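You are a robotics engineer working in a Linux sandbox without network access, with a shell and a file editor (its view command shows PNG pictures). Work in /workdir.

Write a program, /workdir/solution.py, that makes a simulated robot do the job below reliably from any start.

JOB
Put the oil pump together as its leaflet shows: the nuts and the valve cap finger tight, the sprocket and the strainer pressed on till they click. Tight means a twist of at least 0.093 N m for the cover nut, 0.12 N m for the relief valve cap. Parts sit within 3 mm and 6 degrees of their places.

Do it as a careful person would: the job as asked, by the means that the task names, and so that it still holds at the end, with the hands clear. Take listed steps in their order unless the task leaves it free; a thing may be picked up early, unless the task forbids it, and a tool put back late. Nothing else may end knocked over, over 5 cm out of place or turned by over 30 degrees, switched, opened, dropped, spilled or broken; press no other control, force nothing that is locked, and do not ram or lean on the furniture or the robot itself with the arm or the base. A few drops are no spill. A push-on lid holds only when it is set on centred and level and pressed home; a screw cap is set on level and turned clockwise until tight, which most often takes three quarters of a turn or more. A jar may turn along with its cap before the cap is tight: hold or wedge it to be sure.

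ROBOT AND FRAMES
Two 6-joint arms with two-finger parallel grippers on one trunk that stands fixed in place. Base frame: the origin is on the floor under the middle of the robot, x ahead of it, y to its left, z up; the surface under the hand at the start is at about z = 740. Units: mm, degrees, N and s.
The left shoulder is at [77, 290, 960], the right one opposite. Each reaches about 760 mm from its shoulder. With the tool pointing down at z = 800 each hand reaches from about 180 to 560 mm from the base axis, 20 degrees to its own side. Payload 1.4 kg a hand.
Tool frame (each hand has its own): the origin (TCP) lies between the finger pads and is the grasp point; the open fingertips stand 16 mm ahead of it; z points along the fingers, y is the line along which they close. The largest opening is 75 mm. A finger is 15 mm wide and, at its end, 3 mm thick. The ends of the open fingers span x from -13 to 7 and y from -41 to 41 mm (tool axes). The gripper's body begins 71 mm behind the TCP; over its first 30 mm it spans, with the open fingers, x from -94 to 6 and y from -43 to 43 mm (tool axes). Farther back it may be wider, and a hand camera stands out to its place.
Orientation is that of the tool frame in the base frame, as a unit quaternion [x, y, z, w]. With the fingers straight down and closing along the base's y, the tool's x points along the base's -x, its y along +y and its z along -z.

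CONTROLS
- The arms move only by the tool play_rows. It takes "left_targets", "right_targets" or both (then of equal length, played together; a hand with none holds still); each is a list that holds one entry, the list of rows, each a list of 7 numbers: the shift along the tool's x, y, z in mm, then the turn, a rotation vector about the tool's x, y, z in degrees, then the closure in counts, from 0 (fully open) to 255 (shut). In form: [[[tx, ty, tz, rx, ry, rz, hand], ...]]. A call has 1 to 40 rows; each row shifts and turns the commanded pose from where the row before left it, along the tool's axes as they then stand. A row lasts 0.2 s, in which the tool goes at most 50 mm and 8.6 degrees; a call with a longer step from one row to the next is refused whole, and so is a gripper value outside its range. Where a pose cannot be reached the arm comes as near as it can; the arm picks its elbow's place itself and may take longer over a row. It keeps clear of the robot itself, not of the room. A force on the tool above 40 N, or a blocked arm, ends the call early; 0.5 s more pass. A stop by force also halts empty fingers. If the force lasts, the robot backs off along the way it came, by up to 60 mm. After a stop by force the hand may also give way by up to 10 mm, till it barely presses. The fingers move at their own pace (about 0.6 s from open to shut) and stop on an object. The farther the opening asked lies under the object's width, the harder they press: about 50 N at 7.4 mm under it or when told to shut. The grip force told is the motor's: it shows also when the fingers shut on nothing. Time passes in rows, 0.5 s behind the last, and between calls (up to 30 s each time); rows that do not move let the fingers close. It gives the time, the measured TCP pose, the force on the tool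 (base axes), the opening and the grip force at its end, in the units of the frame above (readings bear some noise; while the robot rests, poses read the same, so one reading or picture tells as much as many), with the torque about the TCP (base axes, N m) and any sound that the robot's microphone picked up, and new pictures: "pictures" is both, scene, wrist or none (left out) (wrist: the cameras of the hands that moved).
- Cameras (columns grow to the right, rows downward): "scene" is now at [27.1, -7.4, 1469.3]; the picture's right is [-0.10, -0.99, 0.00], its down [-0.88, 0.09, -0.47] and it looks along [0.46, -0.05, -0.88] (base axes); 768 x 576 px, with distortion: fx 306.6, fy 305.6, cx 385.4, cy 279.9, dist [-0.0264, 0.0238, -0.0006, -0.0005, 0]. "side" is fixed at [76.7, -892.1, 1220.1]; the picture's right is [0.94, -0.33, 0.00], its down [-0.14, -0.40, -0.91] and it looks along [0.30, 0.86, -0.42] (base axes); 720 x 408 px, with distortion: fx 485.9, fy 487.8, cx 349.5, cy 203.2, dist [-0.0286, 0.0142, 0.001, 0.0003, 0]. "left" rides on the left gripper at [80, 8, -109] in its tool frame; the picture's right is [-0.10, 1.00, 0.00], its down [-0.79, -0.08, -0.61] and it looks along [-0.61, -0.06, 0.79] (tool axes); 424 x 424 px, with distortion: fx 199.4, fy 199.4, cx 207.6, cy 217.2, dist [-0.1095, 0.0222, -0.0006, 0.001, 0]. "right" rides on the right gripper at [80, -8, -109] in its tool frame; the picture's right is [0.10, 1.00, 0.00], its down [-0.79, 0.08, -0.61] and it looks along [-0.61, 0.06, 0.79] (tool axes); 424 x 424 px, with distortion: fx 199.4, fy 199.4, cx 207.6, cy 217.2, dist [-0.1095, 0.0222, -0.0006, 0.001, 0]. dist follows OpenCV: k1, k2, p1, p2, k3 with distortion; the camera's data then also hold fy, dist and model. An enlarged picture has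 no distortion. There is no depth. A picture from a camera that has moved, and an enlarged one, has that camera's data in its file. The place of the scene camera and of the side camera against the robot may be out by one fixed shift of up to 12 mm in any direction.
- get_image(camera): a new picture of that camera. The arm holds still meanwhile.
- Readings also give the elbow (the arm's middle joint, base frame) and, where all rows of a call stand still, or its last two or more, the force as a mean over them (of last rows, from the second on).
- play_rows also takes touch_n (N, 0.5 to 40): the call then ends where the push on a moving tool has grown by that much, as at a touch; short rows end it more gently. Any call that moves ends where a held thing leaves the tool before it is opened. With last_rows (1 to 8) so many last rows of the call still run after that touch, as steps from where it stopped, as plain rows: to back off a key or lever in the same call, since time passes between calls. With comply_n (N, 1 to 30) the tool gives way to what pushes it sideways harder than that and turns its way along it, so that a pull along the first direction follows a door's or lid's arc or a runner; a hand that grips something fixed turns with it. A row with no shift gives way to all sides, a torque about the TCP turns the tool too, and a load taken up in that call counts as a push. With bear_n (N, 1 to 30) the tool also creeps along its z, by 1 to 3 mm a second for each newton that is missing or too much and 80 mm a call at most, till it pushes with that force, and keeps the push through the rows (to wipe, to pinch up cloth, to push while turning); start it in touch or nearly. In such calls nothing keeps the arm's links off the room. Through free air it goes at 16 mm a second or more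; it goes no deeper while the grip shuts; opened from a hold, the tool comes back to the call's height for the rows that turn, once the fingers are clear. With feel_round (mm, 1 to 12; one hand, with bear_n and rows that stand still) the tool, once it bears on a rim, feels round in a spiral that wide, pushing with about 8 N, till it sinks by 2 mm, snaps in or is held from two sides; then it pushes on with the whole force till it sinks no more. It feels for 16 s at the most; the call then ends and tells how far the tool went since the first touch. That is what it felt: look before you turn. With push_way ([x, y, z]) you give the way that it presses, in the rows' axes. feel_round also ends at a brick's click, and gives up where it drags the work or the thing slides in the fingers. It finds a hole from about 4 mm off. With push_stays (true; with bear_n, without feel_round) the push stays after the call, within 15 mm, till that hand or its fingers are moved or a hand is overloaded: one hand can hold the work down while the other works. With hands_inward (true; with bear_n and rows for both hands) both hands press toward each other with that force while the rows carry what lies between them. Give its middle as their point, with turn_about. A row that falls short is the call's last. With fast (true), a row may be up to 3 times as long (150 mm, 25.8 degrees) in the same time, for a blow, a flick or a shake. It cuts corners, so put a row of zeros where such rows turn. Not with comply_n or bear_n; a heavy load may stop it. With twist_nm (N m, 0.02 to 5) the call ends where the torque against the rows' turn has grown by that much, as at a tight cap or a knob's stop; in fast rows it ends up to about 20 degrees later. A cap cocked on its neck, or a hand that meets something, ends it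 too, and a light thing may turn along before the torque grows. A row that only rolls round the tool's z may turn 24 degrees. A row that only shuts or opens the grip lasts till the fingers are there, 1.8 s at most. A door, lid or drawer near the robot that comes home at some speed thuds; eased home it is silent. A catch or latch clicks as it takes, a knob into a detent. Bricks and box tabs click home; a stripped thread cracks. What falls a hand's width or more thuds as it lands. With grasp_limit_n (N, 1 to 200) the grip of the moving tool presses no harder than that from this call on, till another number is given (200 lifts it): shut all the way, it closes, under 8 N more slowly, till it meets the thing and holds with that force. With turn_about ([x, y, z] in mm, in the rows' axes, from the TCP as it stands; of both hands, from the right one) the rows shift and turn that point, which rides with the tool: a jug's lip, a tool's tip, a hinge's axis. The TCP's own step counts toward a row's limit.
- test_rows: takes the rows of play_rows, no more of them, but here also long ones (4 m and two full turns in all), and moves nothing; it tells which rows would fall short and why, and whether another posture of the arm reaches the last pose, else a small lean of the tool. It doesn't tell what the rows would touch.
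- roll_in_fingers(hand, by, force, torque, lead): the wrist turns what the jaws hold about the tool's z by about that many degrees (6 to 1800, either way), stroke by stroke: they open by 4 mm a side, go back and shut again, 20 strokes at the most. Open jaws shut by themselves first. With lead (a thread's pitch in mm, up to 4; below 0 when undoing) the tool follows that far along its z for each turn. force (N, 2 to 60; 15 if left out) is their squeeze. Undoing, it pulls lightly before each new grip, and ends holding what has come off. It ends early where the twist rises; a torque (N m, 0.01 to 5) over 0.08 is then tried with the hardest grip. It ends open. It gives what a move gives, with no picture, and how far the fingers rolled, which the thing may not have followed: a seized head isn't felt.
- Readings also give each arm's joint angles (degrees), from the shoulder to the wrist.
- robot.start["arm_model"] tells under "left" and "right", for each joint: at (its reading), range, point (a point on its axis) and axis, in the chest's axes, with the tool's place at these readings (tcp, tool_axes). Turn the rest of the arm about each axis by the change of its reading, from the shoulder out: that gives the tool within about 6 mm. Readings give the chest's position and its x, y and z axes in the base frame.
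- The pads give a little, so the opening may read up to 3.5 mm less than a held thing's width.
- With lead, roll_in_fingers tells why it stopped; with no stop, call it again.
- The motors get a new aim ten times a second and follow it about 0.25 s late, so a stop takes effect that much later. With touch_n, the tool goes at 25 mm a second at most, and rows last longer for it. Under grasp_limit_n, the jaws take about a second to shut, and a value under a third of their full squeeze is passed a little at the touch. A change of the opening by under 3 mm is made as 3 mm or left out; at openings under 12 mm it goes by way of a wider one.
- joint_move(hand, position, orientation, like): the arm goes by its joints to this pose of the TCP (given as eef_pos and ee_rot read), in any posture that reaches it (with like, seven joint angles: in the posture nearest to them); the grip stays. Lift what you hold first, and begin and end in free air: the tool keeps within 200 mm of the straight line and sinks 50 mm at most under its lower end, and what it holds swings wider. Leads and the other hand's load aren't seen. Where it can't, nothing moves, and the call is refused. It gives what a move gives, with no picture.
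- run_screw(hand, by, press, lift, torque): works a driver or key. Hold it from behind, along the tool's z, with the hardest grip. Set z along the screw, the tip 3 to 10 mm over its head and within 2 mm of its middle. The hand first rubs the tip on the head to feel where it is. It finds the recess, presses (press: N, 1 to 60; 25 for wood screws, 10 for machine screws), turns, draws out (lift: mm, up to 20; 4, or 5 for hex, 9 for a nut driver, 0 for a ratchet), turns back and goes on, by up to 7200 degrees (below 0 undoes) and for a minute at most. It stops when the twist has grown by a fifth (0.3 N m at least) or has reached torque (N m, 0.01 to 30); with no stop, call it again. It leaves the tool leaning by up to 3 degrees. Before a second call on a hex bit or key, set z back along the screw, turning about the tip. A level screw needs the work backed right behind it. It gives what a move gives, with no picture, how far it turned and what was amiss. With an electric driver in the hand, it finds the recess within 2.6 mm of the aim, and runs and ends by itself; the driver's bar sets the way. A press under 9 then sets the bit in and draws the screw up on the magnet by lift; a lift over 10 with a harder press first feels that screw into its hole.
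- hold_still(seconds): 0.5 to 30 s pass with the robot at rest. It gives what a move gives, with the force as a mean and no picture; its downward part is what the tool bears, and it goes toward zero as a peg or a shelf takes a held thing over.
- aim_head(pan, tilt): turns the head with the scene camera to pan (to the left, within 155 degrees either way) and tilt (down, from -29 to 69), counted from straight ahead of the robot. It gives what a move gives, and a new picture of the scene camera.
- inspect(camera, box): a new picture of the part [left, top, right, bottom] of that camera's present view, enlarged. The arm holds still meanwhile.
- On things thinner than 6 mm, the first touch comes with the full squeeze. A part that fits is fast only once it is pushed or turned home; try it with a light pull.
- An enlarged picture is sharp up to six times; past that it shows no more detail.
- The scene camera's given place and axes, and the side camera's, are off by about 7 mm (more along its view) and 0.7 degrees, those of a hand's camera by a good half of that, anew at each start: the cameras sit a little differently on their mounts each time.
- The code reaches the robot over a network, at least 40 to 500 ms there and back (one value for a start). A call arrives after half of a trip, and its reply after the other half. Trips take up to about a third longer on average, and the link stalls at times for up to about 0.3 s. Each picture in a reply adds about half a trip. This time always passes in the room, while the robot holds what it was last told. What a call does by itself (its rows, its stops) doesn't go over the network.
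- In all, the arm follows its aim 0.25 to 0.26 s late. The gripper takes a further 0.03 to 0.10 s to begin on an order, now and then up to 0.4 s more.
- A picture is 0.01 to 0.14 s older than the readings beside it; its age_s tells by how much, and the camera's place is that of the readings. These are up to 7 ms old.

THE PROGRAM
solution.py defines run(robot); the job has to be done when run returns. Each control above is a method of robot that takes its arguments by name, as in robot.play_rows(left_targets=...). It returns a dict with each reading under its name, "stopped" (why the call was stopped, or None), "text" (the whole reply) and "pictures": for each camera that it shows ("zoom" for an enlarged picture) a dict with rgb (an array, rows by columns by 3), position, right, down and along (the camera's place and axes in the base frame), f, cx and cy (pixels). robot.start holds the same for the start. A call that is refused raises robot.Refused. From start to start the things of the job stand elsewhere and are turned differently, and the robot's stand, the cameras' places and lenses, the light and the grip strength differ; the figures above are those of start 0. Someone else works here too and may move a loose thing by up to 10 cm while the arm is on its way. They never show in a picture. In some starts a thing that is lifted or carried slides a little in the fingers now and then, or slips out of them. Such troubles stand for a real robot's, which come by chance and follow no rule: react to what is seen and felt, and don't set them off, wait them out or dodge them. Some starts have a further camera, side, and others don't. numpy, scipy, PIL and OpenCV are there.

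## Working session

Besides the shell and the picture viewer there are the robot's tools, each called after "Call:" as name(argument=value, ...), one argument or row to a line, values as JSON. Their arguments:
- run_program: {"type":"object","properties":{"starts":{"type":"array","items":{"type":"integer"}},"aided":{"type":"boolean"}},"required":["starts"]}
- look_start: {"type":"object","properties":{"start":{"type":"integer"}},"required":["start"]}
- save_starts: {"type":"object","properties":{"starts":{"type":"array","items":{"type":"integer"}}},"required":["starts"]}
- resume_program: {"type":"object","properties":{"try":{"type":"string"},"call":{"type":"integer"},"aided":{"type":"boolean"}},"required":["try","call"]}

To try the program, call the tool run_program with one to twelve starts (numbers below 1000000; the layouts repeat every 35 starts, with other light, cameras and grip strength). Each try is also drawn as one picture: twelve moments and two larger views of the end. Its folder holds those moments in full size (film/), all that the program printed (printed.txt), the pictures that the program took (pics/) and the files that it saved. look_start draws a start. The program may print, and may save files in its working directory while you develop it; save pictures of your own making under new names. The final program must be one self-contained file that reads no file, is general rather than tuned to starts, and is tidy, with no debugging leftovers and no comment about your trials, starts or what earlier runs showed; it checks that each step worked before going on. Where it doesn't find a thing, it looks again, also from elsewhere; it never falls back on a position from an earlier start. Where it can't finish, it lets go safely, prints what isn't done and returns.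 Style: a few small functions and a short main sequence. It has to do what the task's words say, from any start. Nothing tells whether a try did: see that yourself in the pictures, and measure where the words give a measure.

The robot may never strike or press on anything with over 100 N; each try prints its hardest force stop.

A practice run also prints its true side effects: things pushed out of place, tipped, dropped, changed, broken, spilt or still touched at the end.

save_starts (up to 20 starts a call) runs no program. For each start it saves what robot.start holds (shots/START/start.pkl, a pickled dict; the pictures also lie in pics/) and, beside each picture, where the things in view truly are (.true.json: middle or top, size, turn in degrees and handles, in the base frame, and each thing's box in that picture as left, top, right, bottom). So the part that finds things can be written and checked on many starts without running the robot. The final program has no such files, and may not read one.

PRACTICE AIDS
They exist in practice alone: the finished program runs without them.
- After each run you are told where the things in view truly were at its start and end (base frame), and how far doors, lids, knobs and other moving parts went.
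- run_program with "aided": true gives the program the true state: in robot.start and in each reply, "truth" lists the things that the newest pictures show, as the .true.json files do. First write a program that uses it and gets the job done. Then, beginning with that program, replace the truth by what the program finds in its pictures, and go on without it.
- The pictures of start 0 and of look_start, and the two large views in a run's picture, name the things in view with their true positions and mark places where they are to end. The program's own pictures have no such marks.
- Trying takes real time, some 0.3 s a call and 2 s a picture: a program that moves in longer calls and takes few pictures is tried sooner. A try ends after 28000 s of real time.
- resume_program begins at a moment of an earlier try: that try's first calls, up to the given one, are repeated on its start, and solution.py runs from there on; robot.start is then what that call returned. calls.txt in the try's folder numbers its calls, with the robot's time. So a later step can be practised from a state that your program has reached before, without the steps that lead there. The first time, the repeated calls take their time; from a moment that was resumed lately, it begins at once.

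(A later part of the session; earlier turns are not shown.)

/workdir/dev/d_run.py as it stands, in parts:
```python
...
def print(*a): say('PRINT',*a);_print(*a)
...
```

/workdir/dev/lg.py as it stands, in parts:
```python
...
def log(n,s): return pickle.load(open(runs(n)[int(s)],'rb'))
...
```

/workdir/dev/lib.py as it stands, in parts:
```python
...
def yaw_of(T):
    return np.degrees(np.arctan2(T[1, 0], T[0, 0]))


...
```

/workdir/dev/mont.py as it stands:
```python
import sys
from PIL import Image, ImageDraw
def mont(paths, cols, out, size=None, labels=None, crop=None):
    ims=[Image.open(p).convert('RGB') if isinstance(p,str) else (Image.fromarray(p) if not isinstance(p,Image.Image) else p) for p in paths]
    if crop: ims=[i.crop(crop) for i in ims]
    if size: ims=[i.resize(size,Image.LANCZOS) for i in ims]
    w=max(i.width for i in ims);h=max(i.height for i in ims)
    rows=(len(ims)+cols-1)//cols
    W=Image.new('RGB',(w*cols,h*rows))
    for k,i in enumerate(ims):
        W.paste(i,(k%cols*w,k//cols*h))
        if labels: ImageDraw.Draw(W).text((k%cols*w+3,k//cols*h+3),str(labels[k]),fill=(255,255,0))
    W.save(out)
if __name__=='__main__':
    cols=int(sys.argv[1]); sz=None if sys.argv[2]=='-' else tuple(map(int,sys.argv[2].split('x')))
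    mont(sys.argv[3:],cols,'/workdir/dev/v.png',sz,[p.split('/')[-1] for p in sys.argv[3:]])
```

```bash
cd /workdir; cat src/10_geom.py src/25_parts.py src/55_find.py src/60_calibrate.py
```

```text
"""Puts the oil pump together in the order of its leaflet.

Every part is found by fitting the edges of its model to camera pictures.  The arms are
calibrated on the pump body first; each grasp and each insertion is then aligned by the
hand's own camera, and checked afterwards.  Units: mm, degrees, N.  Poses are 4x4 frames.
"""
from contextlib import suppress
from dataclasses import dataclass
from functools import cache, cached_property
from itertools import product

import cv2
import numpy as np
from numpy.linalg import inv, norm
from scipy.optimize import least_squares
from scipy.spatial.transform import Rotation

TABLE_Z = 740.0
UP = np.array([0.0, 0.0, 1.0])
RANDOM = np.random.default_rng(0)


class Trouble(Exception):
    """A step did not work out; the message says which and how."""


# ---------------------------------------------------------------- frames

def frame(p=(0, 0, 0), turn=(0, 0, 0)):
    """A frame from a place and a rotation vector or matrix."""
    T = np.eye(4)
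    T[:3, 3] = p
    T[:3, :3] = turn if np.ndim(turn) == 2 else cv2.Rodrigues(np.radians(np.array(turn, float)))[0]
    return T


def spin(axis, angle):
    """Frames that turn about axis 0, 1 or 2; angle may be an array."""
    a = np.radians(angle)
    T = np.tile(np.eye(4), np.shape(a) + (1, 1))
    i, j = (axis + 1) % 3, (axis + 2) % 3
    T[..., i, i] = T[..., j, j] = np.cos(a)
    T[..., j, i] = np.sin(a)
    T[..., i, j] = -np.sin(a)
    return T


def apply(T, points):
    return np.asarray(points, float) @ T[:3, :3].T + T[:3, 3]


def twist(T):
    """The shift and the rotation vector of a frame, as six numbers."""
    return np.r_[T[:3, 3], Rotation.from_matrix(T[:3, :3]).as_rotvec(degrees=True)]


def raised(T, height):
    return frame((0, 0, height)) @ T


def turned_about(T, point, turn):
    return frame(point, turn) @ frame(-np.asarray(point)) @ T


def yaw_of(T):
    return np.degrees(np.arctan2(T[1, 0], T[0, 0]))


def tilt_of(T):
    return np.degrees(np.arccos(np.clip(T[2, 2], -1, 1)))


def wrap(angle, period=360):
    return (angle + period / 2) % period - period / 2


def matched(goal, T, period=0):
    """The goal, turned about its z to come nearest to a frame; by whole periods, if it has one."""
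    yaw = yaw_of(inv(goal) @ T)
    return goal @ spin(2, yaw - wrap(yaw, period) if period else yaw)


def unit(v):
    return v / norm(v, axis=-1, keepdims=True)


# ---------------------------------------------------------------- the pump and its parts

STUDS = ((47, 0), (-46, 30), (-46, -30))
DRIVE_X, IDLER_X, VALVE_X, SOCKET_X = -16, 16, 94, -92
FLOOR_Z, DECK_Z, STUD_Z, VALVE_Z, SOCKET_Z = 26.3, 51.0, 68.2, 72.0, 52.0
CASING = oblong(116, 84, 10)
TEETH = toothed(8, [(10.35, 2.2), (15.8, 2.6), (19.65, 0.9)])


@dataclass(eq=False)
class Kind:
    """A kind of thing.  Its shape repeats every period degrees about z (0: round).  The fingers
    close on grip = (x, z, width), at multiples of flats degrees (0: anywhere), with squeeze N;
    spare grips only serve to shift it while it lies.  It rests at one of the tilts, or propped."""
    name: str
    shape: Shape
    period: float = 360
    grip: tuple = None
    flats: float = 0
    squeeze: float = 200
    colour: str = "grey"
    tilts: tuple = (0,)
    propped: tuple = ()
    spare: tuple = ()

    def variants(self, T, count=6):
        """The frame, turned about its z in steps that cover the shape's period."""
        return list(T @ spin(2, np.arange(count) * self.period / count)) if 0 < self.period < 180 else [T]

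    def stances(self, tilt):
        """Its frames when it rests at a tilt on level 0, facing all ways within half a turn."""
        if tilt % 180 == 0:
            T = raised(spin(1, tilt), self.shape.prisms[-1].z1 * (tilt != 0))
            return self.variants(T) if self.period < 180 else list(spin(2, np.arange(0, 360, 15)) @ T)
        T = max(self.variants(spin(1, tilt), 4), key=self.shape.lowest)
        return list(spin(2, np.arange(0, 180, 15)) @ raised(T, -self.shape.lowest(T)))


BODY = Kind("pump body", Shape([
    Prism(0, 11.2, box(-124.85, 124.85, -59.85, 59.85), foot=None),
    Prism(11.2, FLOOR_Z, CASING, top=None),
    Prism(FLOOR_Z, DECK_Z, CASING, foot=None, holes=[oblong(73, 41, 20.5, 9)]),
    Prism(FLOOR_Z, 51.3, disc(4.7, IDLER_X, n=16), top=0.8),
    Prism(11.2, VALVE_Z, disc(16.9, VALVE_X, n=32), holes=[disc(8.2, VALVE_X)], mouth=1.55),
    Prism(11.2, SOCKET_Z, disc(16.9, SOCKET_X, n=32), holes=[disc(9.2, SOCKET_X)], mouth=1.55),
    *(Prism(DECK_Z, STUD_Z, disc(3.9, *stud, n=16), top=0.8, foot=None) for stud in STUDS)], step=2), colour="blue")
DRIVE = Kind("drive gear", Shape([
    Prism(0, 10, disc(6), top=None, foot=1.3), Prism(10, 34.8, TEETH),
    Prism(34.8, 83.2, disc(6), top=1.5)]), 45, (0, 65, 12), tilts=(0, 90, 108), spare=((0, 42, 12), (0, 15, 38.5)))
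IDLER = Kind("idler gear", Shape([
    Prism(0, 25, TEETH, holes=[disc(5.4)], mouth=1.15)]), 45, (0, 13, 38.5), 22.5, tilts=(0, 90))
COVER = Kind("cover", Shape([
    Prism(1.7, 7.9, CASING, holes=[disc(4.75, *stud) for stud in STUDS]),
    Prism(7.9, 30, disc(13.95, DRIVE_X), holes=[disc(6.5, DRIVE_X)])], step=2), 360, (DRIVE_X, 19, 27.6))
NUT = Kind("nut", Shape([
    Prism(0.2, 1.8, disc(8.85), top=0.4),
    Prism(1.8, 12.8, hexagon(13), holes=[disc(4.3)])], step=0.8), 60, (0, 4.5, 13), 60, colour="brass", tilts=(0, 97, 180))
PLUNGER = Kind("plunger", Shape([
    Prism(0, 22, disc(8), top=0.55, foot=2)], step=0.8), 0, (0, 12.5, 16), colour="brass", tilts=(0, 90, 180))
SPRING = Kind("spring", Shape([
    Prism(1, 27, disc(7), holes=[disc(4.9)])], step=1), 0, (0, 16, 14), squeeze=15, colour="red", tilts=(0, 90))
CAP = Kind("valve cap", Shape([
    Prism(0, 6.5, disc(7.8), top=None, foot=1), Prism(6.5, 8.55, disc(13.6)),
    Prism(8.55, 19.5, hexagon(22)[::-1, ::-1], top=1.05)], step=1), 60, (0, 11.5, 22.5), 60, tilts=(0, 46, 104, 180))
SPROCKET = Kind("sprocket", Shape([
    Prism(0.2, 5.1, toothed(18, [(22.65, 2.9), (27, 0.78)])),
    Prism(5.1, 19.8, disc(12), top=1.95)]), 20, (0, 8, 24), tilts=(0, 135, 180), propped=(22, 36))
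STRAINER = Kind("strainer", Shape([
    Prism(0, 7.2, disc(9), foot=1.1), Prism(7.2, 11, disc(9), foot=None),
    Prism(11, 50, disc(9), foot=None), Prism(55.8, 68.2, disc(24.2, n=36), top=1.45)]), 0, (0, 56, 48),
    tilts=(0, 74, 180), spare=((0, 30, 18), (0, 18, 18)))
GEAR_BOARD = Kind("gear board", Shape([Prism(0, 18, oblong(224, 80, 3, 3))], step=4), 180, colour="wood")
VALVE_BOARD = Kind("valve board", Shape([Prism(0, 24, oblong(230, 64, 3, 3))], step=4), 180, colour="wood")
LEAFLET = Kind("leaflet", Shape([Prism(0, 13.25 * k, box(9.65 * (k - 11), 97, -212, 212)) for k in range(1, 21)], step=99))
CAR = Kind("car", Shape([Prism(0, z, box(-1500, x, y, 900)) for x, y, z in (
    (260, -5, 130), (260, 20, 230), (260, 55, 290), (80, 110, 760))], step=999))


@dataclass(eq=False)
class Thing:
    kind: Kind
    pose: np.ndarray
    fitted: bool = False
    held: np.ndarray = None
    origin: np.ndarray = None

    @property
    def middle(self):
        return apply(self.pose, self.kind.shape.middle)

    @property
    def solid(self):
        return self.kind.shape.prisms, self.pose

    @property
    def points(self):
        return apply(self.pose, self.kind.shape.points)

    def gap(self, other):
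        return norm(other.middle - self.middle) - (other.kind.shape.size + self.kind.shape.size) / 2


PLATFORM = Thing(Kind("platform", Shape([Prism(0, 852, box(-100, 170, -452, 452))], step=200)), np.eye(4))




# ---------------------------------------------------------------- finding things

def stitched(tiles):
    """Pieces enlarged views of one camera together to a picture of the table as seen from above."""
    eye, scale = tiles[0].eye, 1.5
    picture = dict(position=eye, right=(0, -1, 0), down=(-1, 0, 0), along=(0, 0, -1), f=scale * (eye[2] - TABLE_Z),
                   cx=scale * (720 - eye[1]), cy=scale * (860 - eye[0]), rgb=np.zeros((1155, 2370, 3), np.uint8))
    whole = View(picture)
    weights = np.zeros(whole.extent[::-1], np.float32)
    for tile in tiles:
        corners = np.float32(box(0, 1, 0, 1) * tile.extent)
        warp = cv2.getPerspectiveTransform(corners, np.float32(whole.pixels(eye + tile.rays(corners) * 1000)))
        weight = np.minimum.outer(*(np.bartlett(n) * n for n in tile.extent[::-1])).astype(np.float32) ** 2
        weight = cv2.warpPerspective(weight, warp, whole.extent)
        rgb = cv2.warpPerspective(tile.rgb, warp, whole.extent, None, cv2.INTER_CUBIC, cv2.BORDER_REPLICATE)
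        whole.rgb[:] = cv2.blendLinear(whole.rgb, rgb, weights, weight)
        weights += weight
    return whole


def overview(robot):
    wide = View(robot.aim_head(pan=0, tilt=60)["pictures"]["scene"])
    boxes = [wide.box((x, y, TABLE_Z + 10), wide.extent * wide.focal[0] / 1300)
             for x in (300, 600) for y in (-660, -330, 0, 330, 600)]
    return stitched([View(robot.inspect(camera="scene", box=part)["pictures"]["zoom"]) for part in boxes])


def patches(mask, least, gap=3):
    """The pixels of each patch of the mask that has at least so many, the largest first.  Gaps are bridged."""
    mask = cv2.morphologyEx(mask.astype(np.uint8), cv2.MORPH_OPEN, np.ones((3, 3)))
    _, labels, boxes, _ = cv2.connectedComponentsWithStats(cv2.dilate(mask, np.ones((gap, gap))))
    labels *= mask
    found = [np.argwhere(labels[y:y + h, x:x + w] == k)[:, ::-1] + (x, y) for k, (x, y, w, h, _) in enumerate(boxes) if k]
    return sorted((pixels for pixels in found if len(pixels) >= least), key=len, reverse=True)


def find_table(view):
    """The outline of the table's top, in pixels, and the mask of it."""
    for pixels in patches(view.colours["table"], 100000)[:1]:
        hull = cv2.convexHull(pixels.astype(np.int32))
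        return hull[:, 0], cv2.fillConvexPoly(np.zeros(view.extent[::-1], np.uint8), hull, 1) > 0
    raise Trouble("the table is not found")


def lying_over(view, pixels, z):
    """Two opposite frames on the table that lie along the rectangle which the pixels outline at a height."""
    corners = cv2.boxPoints(cv2.minAreaRect(np.float32(view.on_level(pixels, TABLE_Z + z)[:, :2])))
    long = max(corners[1] - corners[0], corners[2] - corners[1], key=norm)
    return frame((*corners.mean(0), TABLE_Z)) @ spin(2, np.degrees(np.arctan2(long[1], long[0])) + np.array([0, 180]))


def find_body(view, area, before):
    """The body's pose, found by its blue base.  Unless it was seen before, its height and tilt are fitted too."""
    for pixels in patches(view.colours["blue"] & area, 6000, 65)[:3]:
        ways = lying_over(view, pixels, 8)
        if before is None:
            guesses, slack = [T for way in ways for T in view.depths(way, 15, 3)], (15, 15, 15, 1.5, 1.5, 8)
        else:
            guesses, slack = [way for way in ways if way[:3, 0] @ before[:3, 0] > 0] + [before], RESTING
        score, pose = view.crop(pixels.mean(0), 460).locate(BODY.shape, guesses, 20, slack, keep=6, rough=10)
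        if score > (0.4 if before is None else 0.3):
            return pose
    raise Trouble("the pump body is not found")


def find_boards(view, area):
    """The wooden boards."""
    found = []
    for pixels in patches(view.colours["wood"] & area, 6000, 15)[:3]:
        part, guesses = view.crop(pixels.mean(0), 360), lying_over(view, pixels, 15)[:1]
        fits = [(*part.locate(kind.shape, guesses, 25, RESTING, rough=10), kind) for kind in (GEAR_BOARD, VALVE_BOARD)]
        _, pose, kind = max(fits, key=lambda fit: fit[0])
        found.append(Thing(kind, pose))
    return found


def find_leaflet(view, area):
    """The leaflet, found by its white paper: it stands on the edge that faces the camera."""
    for pixels in patches(view.colours["white"] & area, 20000, 9)[:1]:
        corners = cv2.approxPolyDP(cv2.convexHull(np.float32(view.on_level(pixels, TABLE_Z)[:, :2])), 8, True)[:, 0]
        sides = np.roll(corners, -1, 0) - corners
        inward = sides[:, ::-1] * (-1, 1)
        k = np.argmax((inward * unit(corners + sides / 2 - view.eye[:2])).sum(1))
        near, far = sorted((corners[k], corners[k] + sides[k]), key=lambda corner: abs(corner[1]))
        middle = near + 210 * unit(far - near) + 97 * unit(inward[k])
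        return [Thing(LEAFLET, frame((*middle, TABLE_Z), (0, 0, np.degrees(np.arctan2(inward[k, 1], inward[k, 0])))))]
    return []


def find_car(table):
    """The car, which is parked along the table's left edge."""
    corners = cv2.approxPolyDP(cv2.convexHull(table), 12, True)[:, 0]
    sides = corners - np.roll(corners, -1, 0)
    ways = np.degrees(np.arctan2(sides[:, 1], sides[:, 0]))
    k = np.argmin(abs(wrap(ways + 20)) + 360 * (norm(sides, axis=1) < 150))
    return Thing(CAR, frame((*corners[k] - sides[k], TABLE_Z), (0, 0, ways[k])))


def unexplained(view, colour, things):
    """The pixels of a colour that none of the things accounts for.  The body is grey above its base."""
    solids = [(thing.kind.shape.prisms[thing.kind is BODY:], thing.pose) for thing in things
              if colour == ("grey" if thing.kind is BODY else thing.kind.colour)]
    return view.colours[colour] & ~view.covered(solids, 2.5 * view.scale(view.on_level(view.extent / 2, TABLE_Z)))


def likeness(view, kind, pose, mask):
    """How well a part at a pose fills a patch of the mask, and no more than that: 1 at best."""
    inside, rim, around = (view.covered([(kind.shape.prisms, pose)], margin * view.scale(pose[:3, 3])) for margin in (0, 1.5, 5))
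    count = np.count_nonzero
    return count(mask & inside) / (count(inside) + 1) - count(mask & around & ~rim) / (count(around & ~rim) + 1)


def supports(view, kind, pixel, things):
    """The heights of the broad tops, and of holes in them, on which a part that shows at a pixel may rest."""
    tops = [(thing.pose, prism) for thing in things for prism in thing.kind.shape.prisms
            if prism.top is not None and np.ptp(prism.outline, axis=0).min() > 60]
    return [T[2, 3] + prism.z1 - sunk for T, prism in tops for sunk in (0, 9)[:1 + (kind.grip[1] > 9)]
            if (abs(apply(inv(T), view.on_level(pixel, T[2, 3] + prism.z1 + 10))[:2]) < prism.outline.max(0) + 10).all()]


def recognise(view, kind, pixel, reach, others, mask, credit=-1):
    """How a part that shows in the mask, within reach mm of a pixel, most likely rests: (score, pose).
    Its edges count, and its colour for no less than the credit; past 0.7 it is there."""
    shape, part, found = kind.shape, view.crop(pixel, 1.3 * kind.shape.size + 2 * reach + 10), []
    tilts = [way * tilt for tilt in kind.tilts + kind.propped for way in ((1, -1) if tilt % 180 else (1,))]
    for tilt, height in product(tilts, [TABLE_Z] + supports(view, kind, pixel, others)):
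        guesses = [frame(view.on_level(pixel, middle[2] + height) - middle) @ T
                   for T in kind.stances(tilt) for middle in [apply(T, shape.middle)]]
        lean, perched = 3 if tilt % 180 else 0.1, height > TABLE_Z
        slack = (15, 15, 1 + 1.5 * perched, lean, lean, 15)
        edges, pose = part.locate(shape, guesses, reach, slack, keep=2)
        if lean > 1:
            middle = apply(pose, shape.middle)
            guesses = [turned_about(T, middle, (0, 0, yaw)) for T in kind.variants(pose, 3) for yaw in (0, -5, 5, -10, 10)]
            edges, pose = part.locate(shape, guesses, 4, slack, keep=2)
        colour = max(likeness(view, kind, pose, mask), credit)
        found.append((edges + colour + 2 * min(edges - 0.25, colour - 0.2, 0) - 0.04 * perched - abs(tilt) / 2000, pose))
    return max(found, key=lambda found: found[0])


def find_parts(view, wanted, known, area):
    """Looks for the wanted kinds in an area of the view, the clearest first.  Returns the things found."""
    wanted, found, tried = list(wanted), [], {}
    while wanted:
        offers = []
        for colour in {kind.colour for kind in wanted}:
            mask = area & unexplained(view, colour, known + found)
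            for pixels in patches(mask, 60):
                extent = 2 * cv2.minEnclosingCircle(cv2.convexHull(np.float32(view.on_level(pixels, TABLE_Z)[:, :2])))[1]
                for kind in {kind for kind in wanted if kind.colour == colour and 0.35 < extent / kind.shape.size < 4}:
                    key, reach = (kind, len(pixels), *pixels[0]), 4 + kind.shape.size / 6 + abs(extent - kind.shape.size) / 2
                    if key not in tried:
                        tried[key] = recognise(view, kind, pixels.mean(0), reach, known, mask)
                    offers.append((*tried[key], kind))
        score, pose, kind = max(offers, key=lambda offer: offer[0], default=(0, None, None))
        if score < 0.65:
            break
        found.append(Thing(kind, pose))
        wanted.remove(kind)
    return found
# ---------------------------------------------------------------- calibration

def viewpoints(arm, point, relief, far, clear):
    """Joint angles from which the hand's camera sees a point, and the camera's places from that point."""
    uniform, n = RANDOM.uniform, 6000
    tools = spin(2, uniform(-180, 180, n)) @ spin(1, uniform(140, 210, n)) @ spin(0, uniform(-20, 20, n))
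    eyes = -tools[:, :3, :3] @ unit(np.array([-0.42, 0, 0.9])) * uniform(*far, (n, 1))
    tools[:, :3, 3] = point + eyes - tools[:, :3, :3] @ arm.mount[:3, 3]
    q = arm.solve(tools)
    fit = (leeway(q) > 4) & (q[:, 2] > 45) & (q[:, 0] * arm.side < 45 + 60 * (point[0] < 200))
    fit[fit] = relief.headroom(tools[fit], finger_points(OPEN)) > clear
    return q[fit], eyes[fit]


def varied(q, eyes, count):
    """So many of the viewpoints: near ones, in postures as unlike each other as may be."""
    distance = norm(eyes, axis=1)
    chosen = [q[distance.argmin()]] if len(q) else []
    while 0 < len(chosen) < count:
        apart = np.min([norm((q - other) * (2, 2, 2, 1, 1, 0.6), axis=1) for other in chosen], 0)
        chosen.append(q[(apart - 0.3 * distance).argmax()])
    return sorted(chosen, key=lambda q: q[5])


def adjust(arm, body, pads, sights):
    """Fits the arm's foot, joint offsets and camera to what the camera saw: its own pads, and
    the body from several postures.  Returns by how many mm each sight is missed."""
    spread = np.r_[14, 12, 3, 0.6, 0.6, [2.5] * 6, [3.5] * 3, [0.3] * 3, 0.007]
    centre = frame(body.kind.shape.middle)
    q, seen = (np.array(column) for column in zip(*sights))
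    seen = seen @ centre

    def misses(x):
        x = x * spread
        arm.foot, arm.offsets = arm.stand @ frame(x[:3], (*x[3:5], 0)), x[5:11]
        arm.mount, arm.magnify = frame(x[11:14]) @ arm.bracket @ frame(turn=x[14:17]), 1 + x[17]
        deep = np.ones((4, 4))
        deep[2, 3] = arm.magnify
        gaps = inv(body.pose @ centre) @ arm.tool(q) @ arm.mount @ (seen * deep)
        turns = Rotation.from_matrix(gaps[:, :3, :3]).as_rotvec(degrees=True)
        return np.r_[gaps[:, :3, 3].ravel() / 0.6, turns.ravel() / 0.15,
                     (apply(arm.mount, pads * deep[:3, 3]) - PINCH) / 0.25, x / spread]

    x = least_squares(misses, np.zeros(18), max_nfev=15).x
    x = least_squares(misses, x, loss="soft_l1", f_scale=1.5, max_nfev=25).x
    return 0.6 * norm(misses(x)[:3 * len(q)].reshape(-1, 3), axis=1)


def calibrate(arm, body, relief, screens):
    """Learns where the hand and its camera truly are, by looking at the body from all round."""
    sights, pads = [], None
    arm.open_to(OPEN)
    postures, eyes = viewpoints(arm, body.middle, relief, (240, 420), 60)
    ahead = arm.tool(postures)[:, 0, 3] > 200
    for q in varied(postures[ahead], eyes[ahead], 8):
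        travel(arm, q, relief)
        if pads is None:
            view = arm.look(apply(arm.pose, PINCH), 105)
            view.screens = []
            score, T = view.locate(PADS, view.depths(arm.pose, 12, 9), 9, (4, 4, 4, 0.3, 0.3, 0.3), level=False)
            pads = apply(inv(view.camera) @ T, PINCH) if score > 0.6 else None
        view = arm.look(body.middle, 290 if sights else 350, screens)
        guesses = [turned_about(T, body.middle, (0, 0, yaw)) for T in view.depths(body.pose, 20, 3) for yaw in (-4, 0, 4)]
        score, T = view.locate(BODY.shape, guesses, 80, (25, 25, 25, 6, 6, 6), level=False, rough=25)
        if score > 0.48:
            seen = inv(view.camera) @ T
            seen[2, 3] /= arm.magnify
            sights.append((arm.q, seen))
            if pads is not None:
                misses = adjust(arm, body, pads, sights)
    if pads is None or len(sights) < 4 or np.sort(misses)[-2] > 4:
        raise Trouble(f"the {arm.name} hand's camera could not be calibrated")
    arm.calibrated = True
```

```bash
cd /workdir/dev; cat build.py ed.py d_log.py d_run.py lg.py why.py says.py; ls; ls /workdir
```

```text
import sys,glob
main=sys.argv[1] if len(sys.argv)>1 else None
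fs=[f for f in sorted(glob.glob('/workdir/src/[0-8]*.py'))]
lib=''.join(open(f).read() for f in fs)
open('/workdir/dev/lib.py','w').write(lib)
if main!='lib':
    src=lib+(open('/workdir/src/90_main.py').read() if glob.glob('/workdir/src/90_main.py') else '')
    if main: src+=''.join('\n'+open('/workdir/dev/'+m).read() for m in sys.argv[1:])
    compile(src,'solution.py','exec'); open('/workdir/solution.py','w').write(src)
def sub(f,a,b):
    s=open('/workdir/'+f).read();assert s.count(a)==1,(f,a,s.count(a));open('/workdir/'+f,'w').write(s.replace(a,b))
def cut(f,a,b,new):
    s=open('/workdir/'+f).read();i=s.index(a);j=s.index(b,i) if b else len(s);open('/workdir/'+f,'w').write(s[:i]+new+s[j:])
import pickle,time,traceback,inspect as _insp
LOG=[];T0=time.process_time()
KINDS={'oil pump body':BODY,'drive gear':DRIVE,'idler gear':IDLER,'pump cover':COVER,'relief plunger':PLUNGER,'relief spring':SPRING,'cover nut':NUT,'drive sprocket':SPROCKET,'relief valve cap':CAP,'pickup strainer':STRAINER,'gear board':GEAR_BOARD,'valve board':VALVE_BOARD,'platform':PLATFORM.kind}
NAMES={id(v.shape):k for k,v in KINDS.items()};NAMES[id(PADS)]='pads'
np.set_printoptions(precision=1,suppress=True,linewidth=200)
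def _stack(): return [f.name for f in traceback.extract_stack()[:-2] if f.name not in('<module>','run','<genexpr>','<lambda>') and not f.name.startswith('_')][-6:]
def say(*a): LOG.append(dict(tag='say',text=' '.join(map(str,a))))
_note=Arm.note
def note(s,r):
    _note(s,r);s.reply=r
    LOG.append(dict(tag='move',hand=s.name,t=r['time_s'],q=s.q.copy(),pose=s.pose,w=s.width,F=r[s.name+'_force'],M=r[s.name+'_wrist_torque'],stopped=s.stopped,by=_stack(),text=r.get('text'),extra={k:v for k,v in r.items() if not k.startswith(('left','right','chest','head','stopped')) and k not in('pictures','text','arm_model','truth','stopped','time_s')}))
Arm.note=note
_play=Arm.play
def play(s,frames=(),*a,**k):
    aim=frames[-1] if len(frames) else s.aim
    _play(s,frames,*a,**k);LOG[-1]['aim']=aim;LOG[-1]['opt']=k
Arm.play=play
_slide=Arm.slide
def slide(s,T,*a,**k):
    _slide(s,T,*a,**k);LOG[-1]['point']=a[1] if len(a)>1 else k.get('point',PINCH);LOG[-1]['wantpose']=T
Arm.slide=slide
_look=Arm.look
def look(s,*a,**k):
    v=_look(s,*a,**k)
    v.entry=dict(tag='look',hand=s.name,by=_stack(),jpg=cv2.imencode('.jpg',v.rgb,[cv2.IMWRITE_JPEG_QUALITY,95,cv2.IMWRITE_JPEG_SAMPLING_FACTOR,cv2.IMWRITE_JPEG_SAMPLING_FACTOR_444])[1],camera=v.camera,focal=v.focal,centre=v.centre,pose=s.pose,q=s.q.copy(),w=s.width,fits=[],
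        screens=[(next((n for n,K in KINDS.items() if K.shape.prisms is p),None),T) for p,T in v.screens]);LOG.append(v.entry);return v
Arm.look=look
_locate=View.locate
def locate(s,shape,guesses,*a,**k):
    r=_locate(s,shape,guesses,*a,**k)
    if hasattr(s,'entry'): s.entry['fits'].append((NAMES.get(id(shape)),guesses[0],*r))
    return r
View.locate=locate
_plan=plan
def plan(b,thing,*a,**k):
    t=time.process_time();r=_plan(b,thing,*a,**k);x=r[0];thing=x.thing;lean=lambda T:round(180-tilt_of(T))
    LOG.append(dict(tag='say',text=f"plan {thing.kind.name} {x.arm.name} final={r[1]} grip {x.grip[1]} tilt {tilt_of(thing.pose):.0f}>{tilt_of(x.goal):.0f} cost {x.cost:.1f} lean {lean(thing.pose@x.grasp)}>{lean(x.goal@x.grasp)} q {x.arm.solve(thing.pose@x.grasp).round()} {x.arm.solve(x.goal@x.grasp).round()} {time.process_time()-t:.1f}s"));return r
def dump():
    pickle.dump(LOG,open('log.pkl','wb'));_print('MB',__import__('resource').getrusage(0).ru_maxrss//1024,'cpu',round(time.process_time()-T0),'calls',sum(e['tag']=='move' for e in LOG),'looks',sum(e['tag']=='look' for e in LOG))
B=[];_run=run;_print=print
def print(*a): say('PRINT',*a);_print(*a)
def status(b,arm,label):
    thing=arm.load;P=inv(b.body.pose)@arm.pose@thing.held;r=arm.reply
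    say(f"  {label}: at",P[:3,3],'tilt %.1f'%tilt_of(P),'yaw %.0f'%yaw_of(P),'F',r[arm.name+'_force'],'Mz',r[arm.name+'_wrist_torque'][2],'w',arm.width,'lag %.1f'%arm.lag,(arm.stopped or '')[:40],r.get('heard') or '')
_settle=settle
def settle(b,arm,place):
    h=_settle(b,arm,place);say('  seen %.2f'%[e for e in LOG if e['tag']=='look'][-1]['fits'][0][2],'high %.1f'%(-99 if h is None else h),twist(inv(b.body.pose)@place.part.pose));return h
_overview=overview
def overview(robot):
    tr=robot.aim_head(pan=0,tilt=60).get('truth');v=_overview(robot);LOG.append(dict(tag='overview',truth=tr,jpg=cv2.imencode('.jpg',v.rgb,[cv2.IMWRITE_JPEG_QUALITY,97,cv2.IMWRITE_JPEG_SAMPLING_FACTOR,cv2.IMWRITE_JPEG_SAMPLING_FACTOR_444])[1],camera=v.camera,focal=v.focal,centre=v.centre));return v
def state(b): return dict(tag='bench',body=b.body.pose,things=[(t.kind.name,t.pose,t.fitted) for t in b.things],fixtures=[(t.kind.name,t.pose) for t in b.fixtures],correction=b.correction,table=b.table,arms=[(a.foot,a.offsets,a.mount,a.magnify) for a in b.arms])
_survey=survey
def survey(b):
    B[:]=[b];_survey(b);LOG.append(state(b));say('survey',len([t for t in b.things if t.kind.grip]),'parts',[f'{t.kind.name} {tilt_of(t.pose):.0f}' for t in b.things if tilt_of(t.pose)>5])
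_adjust=adjust
def adjust(arm,*a): arm.misses=_adjust(arm,*a);return arm.misses
_calibrate=calibrate
def calibrate(a,*x):
    try: _calibrate(a,*x)
    finally: say(a.name,'cal',getattr(a,'misses',None),'foot',(a.foot-a.stand)[:3,3],'off',a.offsets,'mag %.4f'%a.magnify)
_recognise=recognise
def recognise(v,kind,*a):
    r=_recognise(v,kind,*a)
    if hasattr(v,'entry'): v.entry['fits']=[(NAMES[id(kind.shape)],r[1],*r)];say('  recognised',kind.name,'%.2f'%r[0],r[1][:3,3],'tilt %.0f'%tilt_of(r[1]),'low %.1f'%kind.shape.lowest(r[1]))
    return r
_examine=examine
def examine(b,t):
    p=t.middle;r=_examine(b,t);say('  moved by',t.middle-p,r);LOG.append(state(b));return r
_mount=mount
def mount(b,place): say('>>',place.kind.name,'t',max(a.reply['time_s'] for a in b.arms));_mount(b,place)
def run(robot):
    try: _run(robot)
    except Exception: print('Trace',traceback.format_exc()[-900:])
    finally: dump()
from lib import *
import sys,pickle,glob
sys.path.insert(0,'/workdir/dev')
from mont import mont
np.set_printoptions(precision=1,suppress=True,linewidth=200)
KINDS={'oil pump body':BODY,'drive gear':DRIVE,'idler gear':IDLER,'pump cover':COVER,'relief plunger':PLUNGER,'relief spring':SPRING,'cover nut':NUT,'drive sprocket':SPROCKET,'relief valve cap':CAP,'pickup strainer':STRAINER,'gear board':GEAR_BOARD,'valve board':VALVE_BOARD}
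SH={k:v.shape for k,v in KINDS.items()};SH['pads']=PADS;SH['platform']=PLATFORM.kind.shape
def runs(n): return {int(p.split('start')[1].split('/')[0]):p for p in sorted(glob.glob(f'/workdir/runs/{int(n):03d}_start*/log.pkl'))}
def log(n,s): return pickle.load(open(runs(n)[int(s)],'rb'))
def view(e):
    C=e['camera'];v=View(dict(rgb=cv2.imdecode(e['jpg'],1),right=C[:3,0],down=C[:3,1],along=C[:3,2],position=C[:3,3],f=e['focal'][0],fy=e['focal'][1],cx=e['centre'][0],cy=e['centre'][1]),C)
    v.screens=[(SH[n].prisms if n else fingers(e['w']),T) for n,T in e['screens'] if n or 'pose' in e];return v
def overlay(e,size=424,raw=False,guess=False):
    v=view(e);k=size/v.rgb.shape[1];im=cv2.resize(v.rgb,None,fx=k,fy=k,interpolation=cv2.INTER_CUBIC)
    for name,G,sc,T in [] if raw else e['fits']:
        if name not in SH: continue
        if name=='pads': v.screens=[]
        for P,col in [(G,(255,0,255))]*guess+[(T,(0,255,0))]:
            for p in v.trace(SH[name],P,500)[1]: cv2.circle(im,tuple(int(round(c)) for c in ((p+.5)*k-.5)*8),4,col,-1,cv2.LINE_AA,3)
    return im
def looks(L,idx,cols=4,size=424,**k):
    mont([overlay(L[i],size,**k) for i in idx],cols,'/workdir/dev/v.png',None,[f"{i} {L[i]['by'][-1]} "+' '.join(f"{f[2]:.2f}" for f in L[i]['fits']) for i in idx])
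def table(L,a=0,b=None,short=False):
    for i,e in list(enumerate(L))[a:b]:
        if e['tag']=='say': print(i,e['text'])
        elif e['tag']=='look': print(i,'LOOK',e['by'][-1],[(f[0],round(f[2],2),str(twist(frame(-apply(f[1],SH[f[0]].middle))@f[3]@inv(f[1])@frame(apply(f[1],SH[f[0]].middle))))) for f in e['fits'] if f[0] in SH][:3])
        elif e['tag']=='move' and not short: print(i,e['hand'][0],'/'.join(x for x in e['by'][-5:] if x not in('play','follow','note'))[-24:],apply(e['pose'],PINCH),*(('err',apply(e['pose'],PINCH)-apply(e['wantpose'],PINCH)) if 'wantpose' in e else ()),'F',np.array(e['F']),'Mz',e['M'][2],'w',e['w'],(e['stopped'] or '')[:90],e['extra'] or '')
if __name__=='__main__':
    L=log(sys.argv[2],sys.argv[3]);A=[int(x) for x in sys.argv[4:]]
    if sys.argv[1]=='t': table(L,*A)
    elif sys.argv[1]=='s': table(L,*A,short=True)
    else:
        idx=[i for i,e in list(enumerate(L))[slice(*A) if len(A)==2 else slice(None)] if e['tag']=='look'] if len(A) in(0,2) else A
        looks(L,idx,cols=min(len(idx),5 if len(idx)>8 else 4),size=380 if len(idx)>8 else 424,raw=sys.argv[1]=='r',guess=sys.argv[1]=='g')
"""context of each printed trouble"""
from lg import *
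n=int(os.environ.get('N',7)) if (os:=__import__('os')) else 0
for s in [int(x) for x in sys.argv[2:]] or runs(sys.argv[1]):
    L=log(sys.argv[1],s)
    for i,e in enumerate(L):
        if e['tag']=='say' and 'Attempt' in e['text']:
            print('=====',s);table(L,max(i-n,0),i+1)
from lg import *
for s in [int(x) for x in sys.argv[2:]] or runs(sys.argv[1]):
    print('=====',s)
    for i,e in enumerate(log(sys.argv[1],s)):
        if e['tag']=='say': print(i,e['text'][:260])
Gbody.pkl
ba0.py
base0.py
bl.py
build.py
cal1.pkl
cal1.py
cal10.py
cal2.py
cal3.pkl
cal3.py
cal4.py
cal5.pkl
cal5.py
cal6.py
cal7.pkl
cal7.py
cal8.pkl
cal8.py
cal9.py
d_aid.py
d_collect.py
d_e1.py
d_e2.py
d_e3.py
d_fr.py
d_grip.py
d_log.py
d_run.py
ds.py
ed.py
exs.py
fing.pkl
free.py
fric.py
geo2.py
geo3.py
geo_body.py
georef.py
lay.py
lb.py
lg.py
lib.py
mock.py
mont.py
mos.py
mounts.pkl
parts.pkl
pick.py
plot.py
raw1.py
s1.txt
s2.txt
says.py
showlog.py
stiff.py
study.py
study2.py
study3.py
study4.py
study5.py
sv1.py
sv2.py
t.py
thr.py
v.png
v1.png
vis0.py
why.py
dev
pics
runs
shots
solution.py
src
start0
```

```bash
cd /workdir/dev; export OPENBLAS_NUM_THREADS=1; python3 says.py 21 61 | grep -n -i -E "attempt|survey|cal |>>|plan nut" | cut -c1-220; python3 - <<'E'
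from lg import *
L=log(21,61)
b=[e for e in L if e['tag']=='bench'][0]
print(cv2.approxPolyDP(cv2.convexHull(b['table']),12,True)[:,0])
for n,T,f in b['things']: print(n,T[:3,3],round(yaw_of(T)))
o=[e for e in L if e['tag']=='overview'][0]
im=cv2.imdecode(o['jpg'],1)[:,:,::-1]
cv2.imwrite('v.png',cv2.resize(im,None,fx=.55,fy=.55,interpolation=cv2.INTER_AREA))
E
ls /workdir/runs/021_start61* /workdir/runs/021_start61*/film | head -40
```

```text
2:10 survey 7 parts ['strainer 75']
3:29 left cal [1.4 1.4 0.6 0.7 0.5 1.9 0.6 0.3] foot [24.6 -2.5 -0.6] off [1.3 1.2 0.1 2.6 2.1 0.6] mag 1.0088
4:49 right cal [1.9 0.8 0.3 0.9 2.3 1.1 1.6 1. ] foot [19.4 -3.2  0.8] off [ 0.5  0.5  0.9 -0.7  1.   0.3] mag 0.9861
5:51 >> drive gear t 156.7
11:88 >> idler gear t 206.4
17:123 >> cover t 252.1
23:165 >> nut t 312.6
26:172 plan nut right final=True grip 4.5 tilt 0>0 cost 4.8 lean 0>0 q [-40.  18. 142.  20.  -1. -73.] [ -8.  29. 104.  47.  -1. -16.] 0.0s
50:306 >> nut t 575.7
56:331 plan nut right final=True grip 4.5 tilt 0>0 cost 9.3 lean 16>16 q [-26.  25. 140.  31.   5. -21.] [ 26.  14. 131.  36.  15. -87.] 0.0s
57:335 PRINT Attempt 1 at the nut: the nut is not where it was.
58:346 survey 7 parts ['strainer 75']
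59:347 >> nut t 651.9
66:373 plan nut right final=True grip 4.5 tilt 0>0 cost 10.4 lean 8>8 q [-27.  17. 147.  23.   3. -27.] [ 21.  14. 127.  39.   7. -82.] 0.0s
90:507 >> nut t 964.4
96:566 PRINT Attempt 1 at the nut: the nut is not found.
97:577 survey 8 parts ['strainer 75']
98:578 >> nut t 1150.3
102:638 PRINT Attempt 2 at the nut: the nut is not found.
103:649 survey 8 parts ['strainer 75']
104:650 >> nut t 1370.6
110:710 PRINT Attempt 3 at the nut: the nut is not found.
111:721 survey 8 parts ['strainer 75']
112:722 >> nut t 1577.5
115:762 PRINT Attempt 4 at the nut: the nut is not found.
116:773 survey 8 parts ['strainer 75']
117:774 >> nut t 1763.7
121:832 PRINT Attempt 5 at the nut: the nut is not found.
122:843 survey 8 parts ['strainer 75']
123:844 >> nut t 1965.8
126:902 PRINT Attempt 6 at the nut: the nut is not found.
127:913 survey 8 parts ['strainer 75']
128:914 >> nut t 2184.0
135:978 PRINT Attempt 7 at the nut: the nut is not found.
136:989 survey 8 parts ['strainer 75']
137:990 >> nut t 2389.7
144:1035 plan nut right final=True grip 4.5 tilt 0>0 cost 1.5 lean 8>8 q [-82.  51.  83.  47.   8. -79.] [ 15.   4. 140.  36.   7. -88.] 0.0s
168:1174 >> plunger t 2773.6
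173:1209 >> spring t 2819.6
181:1254 >> valve cap t 2882.1
255:1463 >> sprocket t 3234.4
266:1508 >> strainer t 3290.9
[[ 318.  -855.3]
 [ 403.9 -854.4]
 [ 852.7 -576.9]
 [ 855.4 -149.2]
 [ 573.3  131.3]
 [ 207.6 -220.3]
 [ 207.9 -486.4]]
pump body [ 365.9 -321.9  740. ] -47
gear board [ 616.3 -234.3  740. ] 45
valve board [ 243.8 -566.2  740. ] -45
cover [569.6 -59.2 740.1] -103
plunger [ 269.9 -429.2  740. ] 8
nut [ 226.6 -479.8  740.2] 19
sprocket [ 503.4 -456.9  740.2] 20
strainer [ 340.2 -446.8  748. ] 49
drive gear [430.1 -91.9 739.7] 35
idler gear [ 429.7 -206.3  740. ] 35
/workdir/runs/021_start61:
calls.txt
film
film.png
log.pkl
pics
printed.txt
solution.py

/workdir/runs/021_start61/film:
00_0s.png
01_106s.png
02_291s.png
03_561s.png
04_988s.png
05_1260s.png
06_1647s.png
07_1951s.png
08_2170s.png
09_2376s.png
10_2930s.png
11_3377s.png
```

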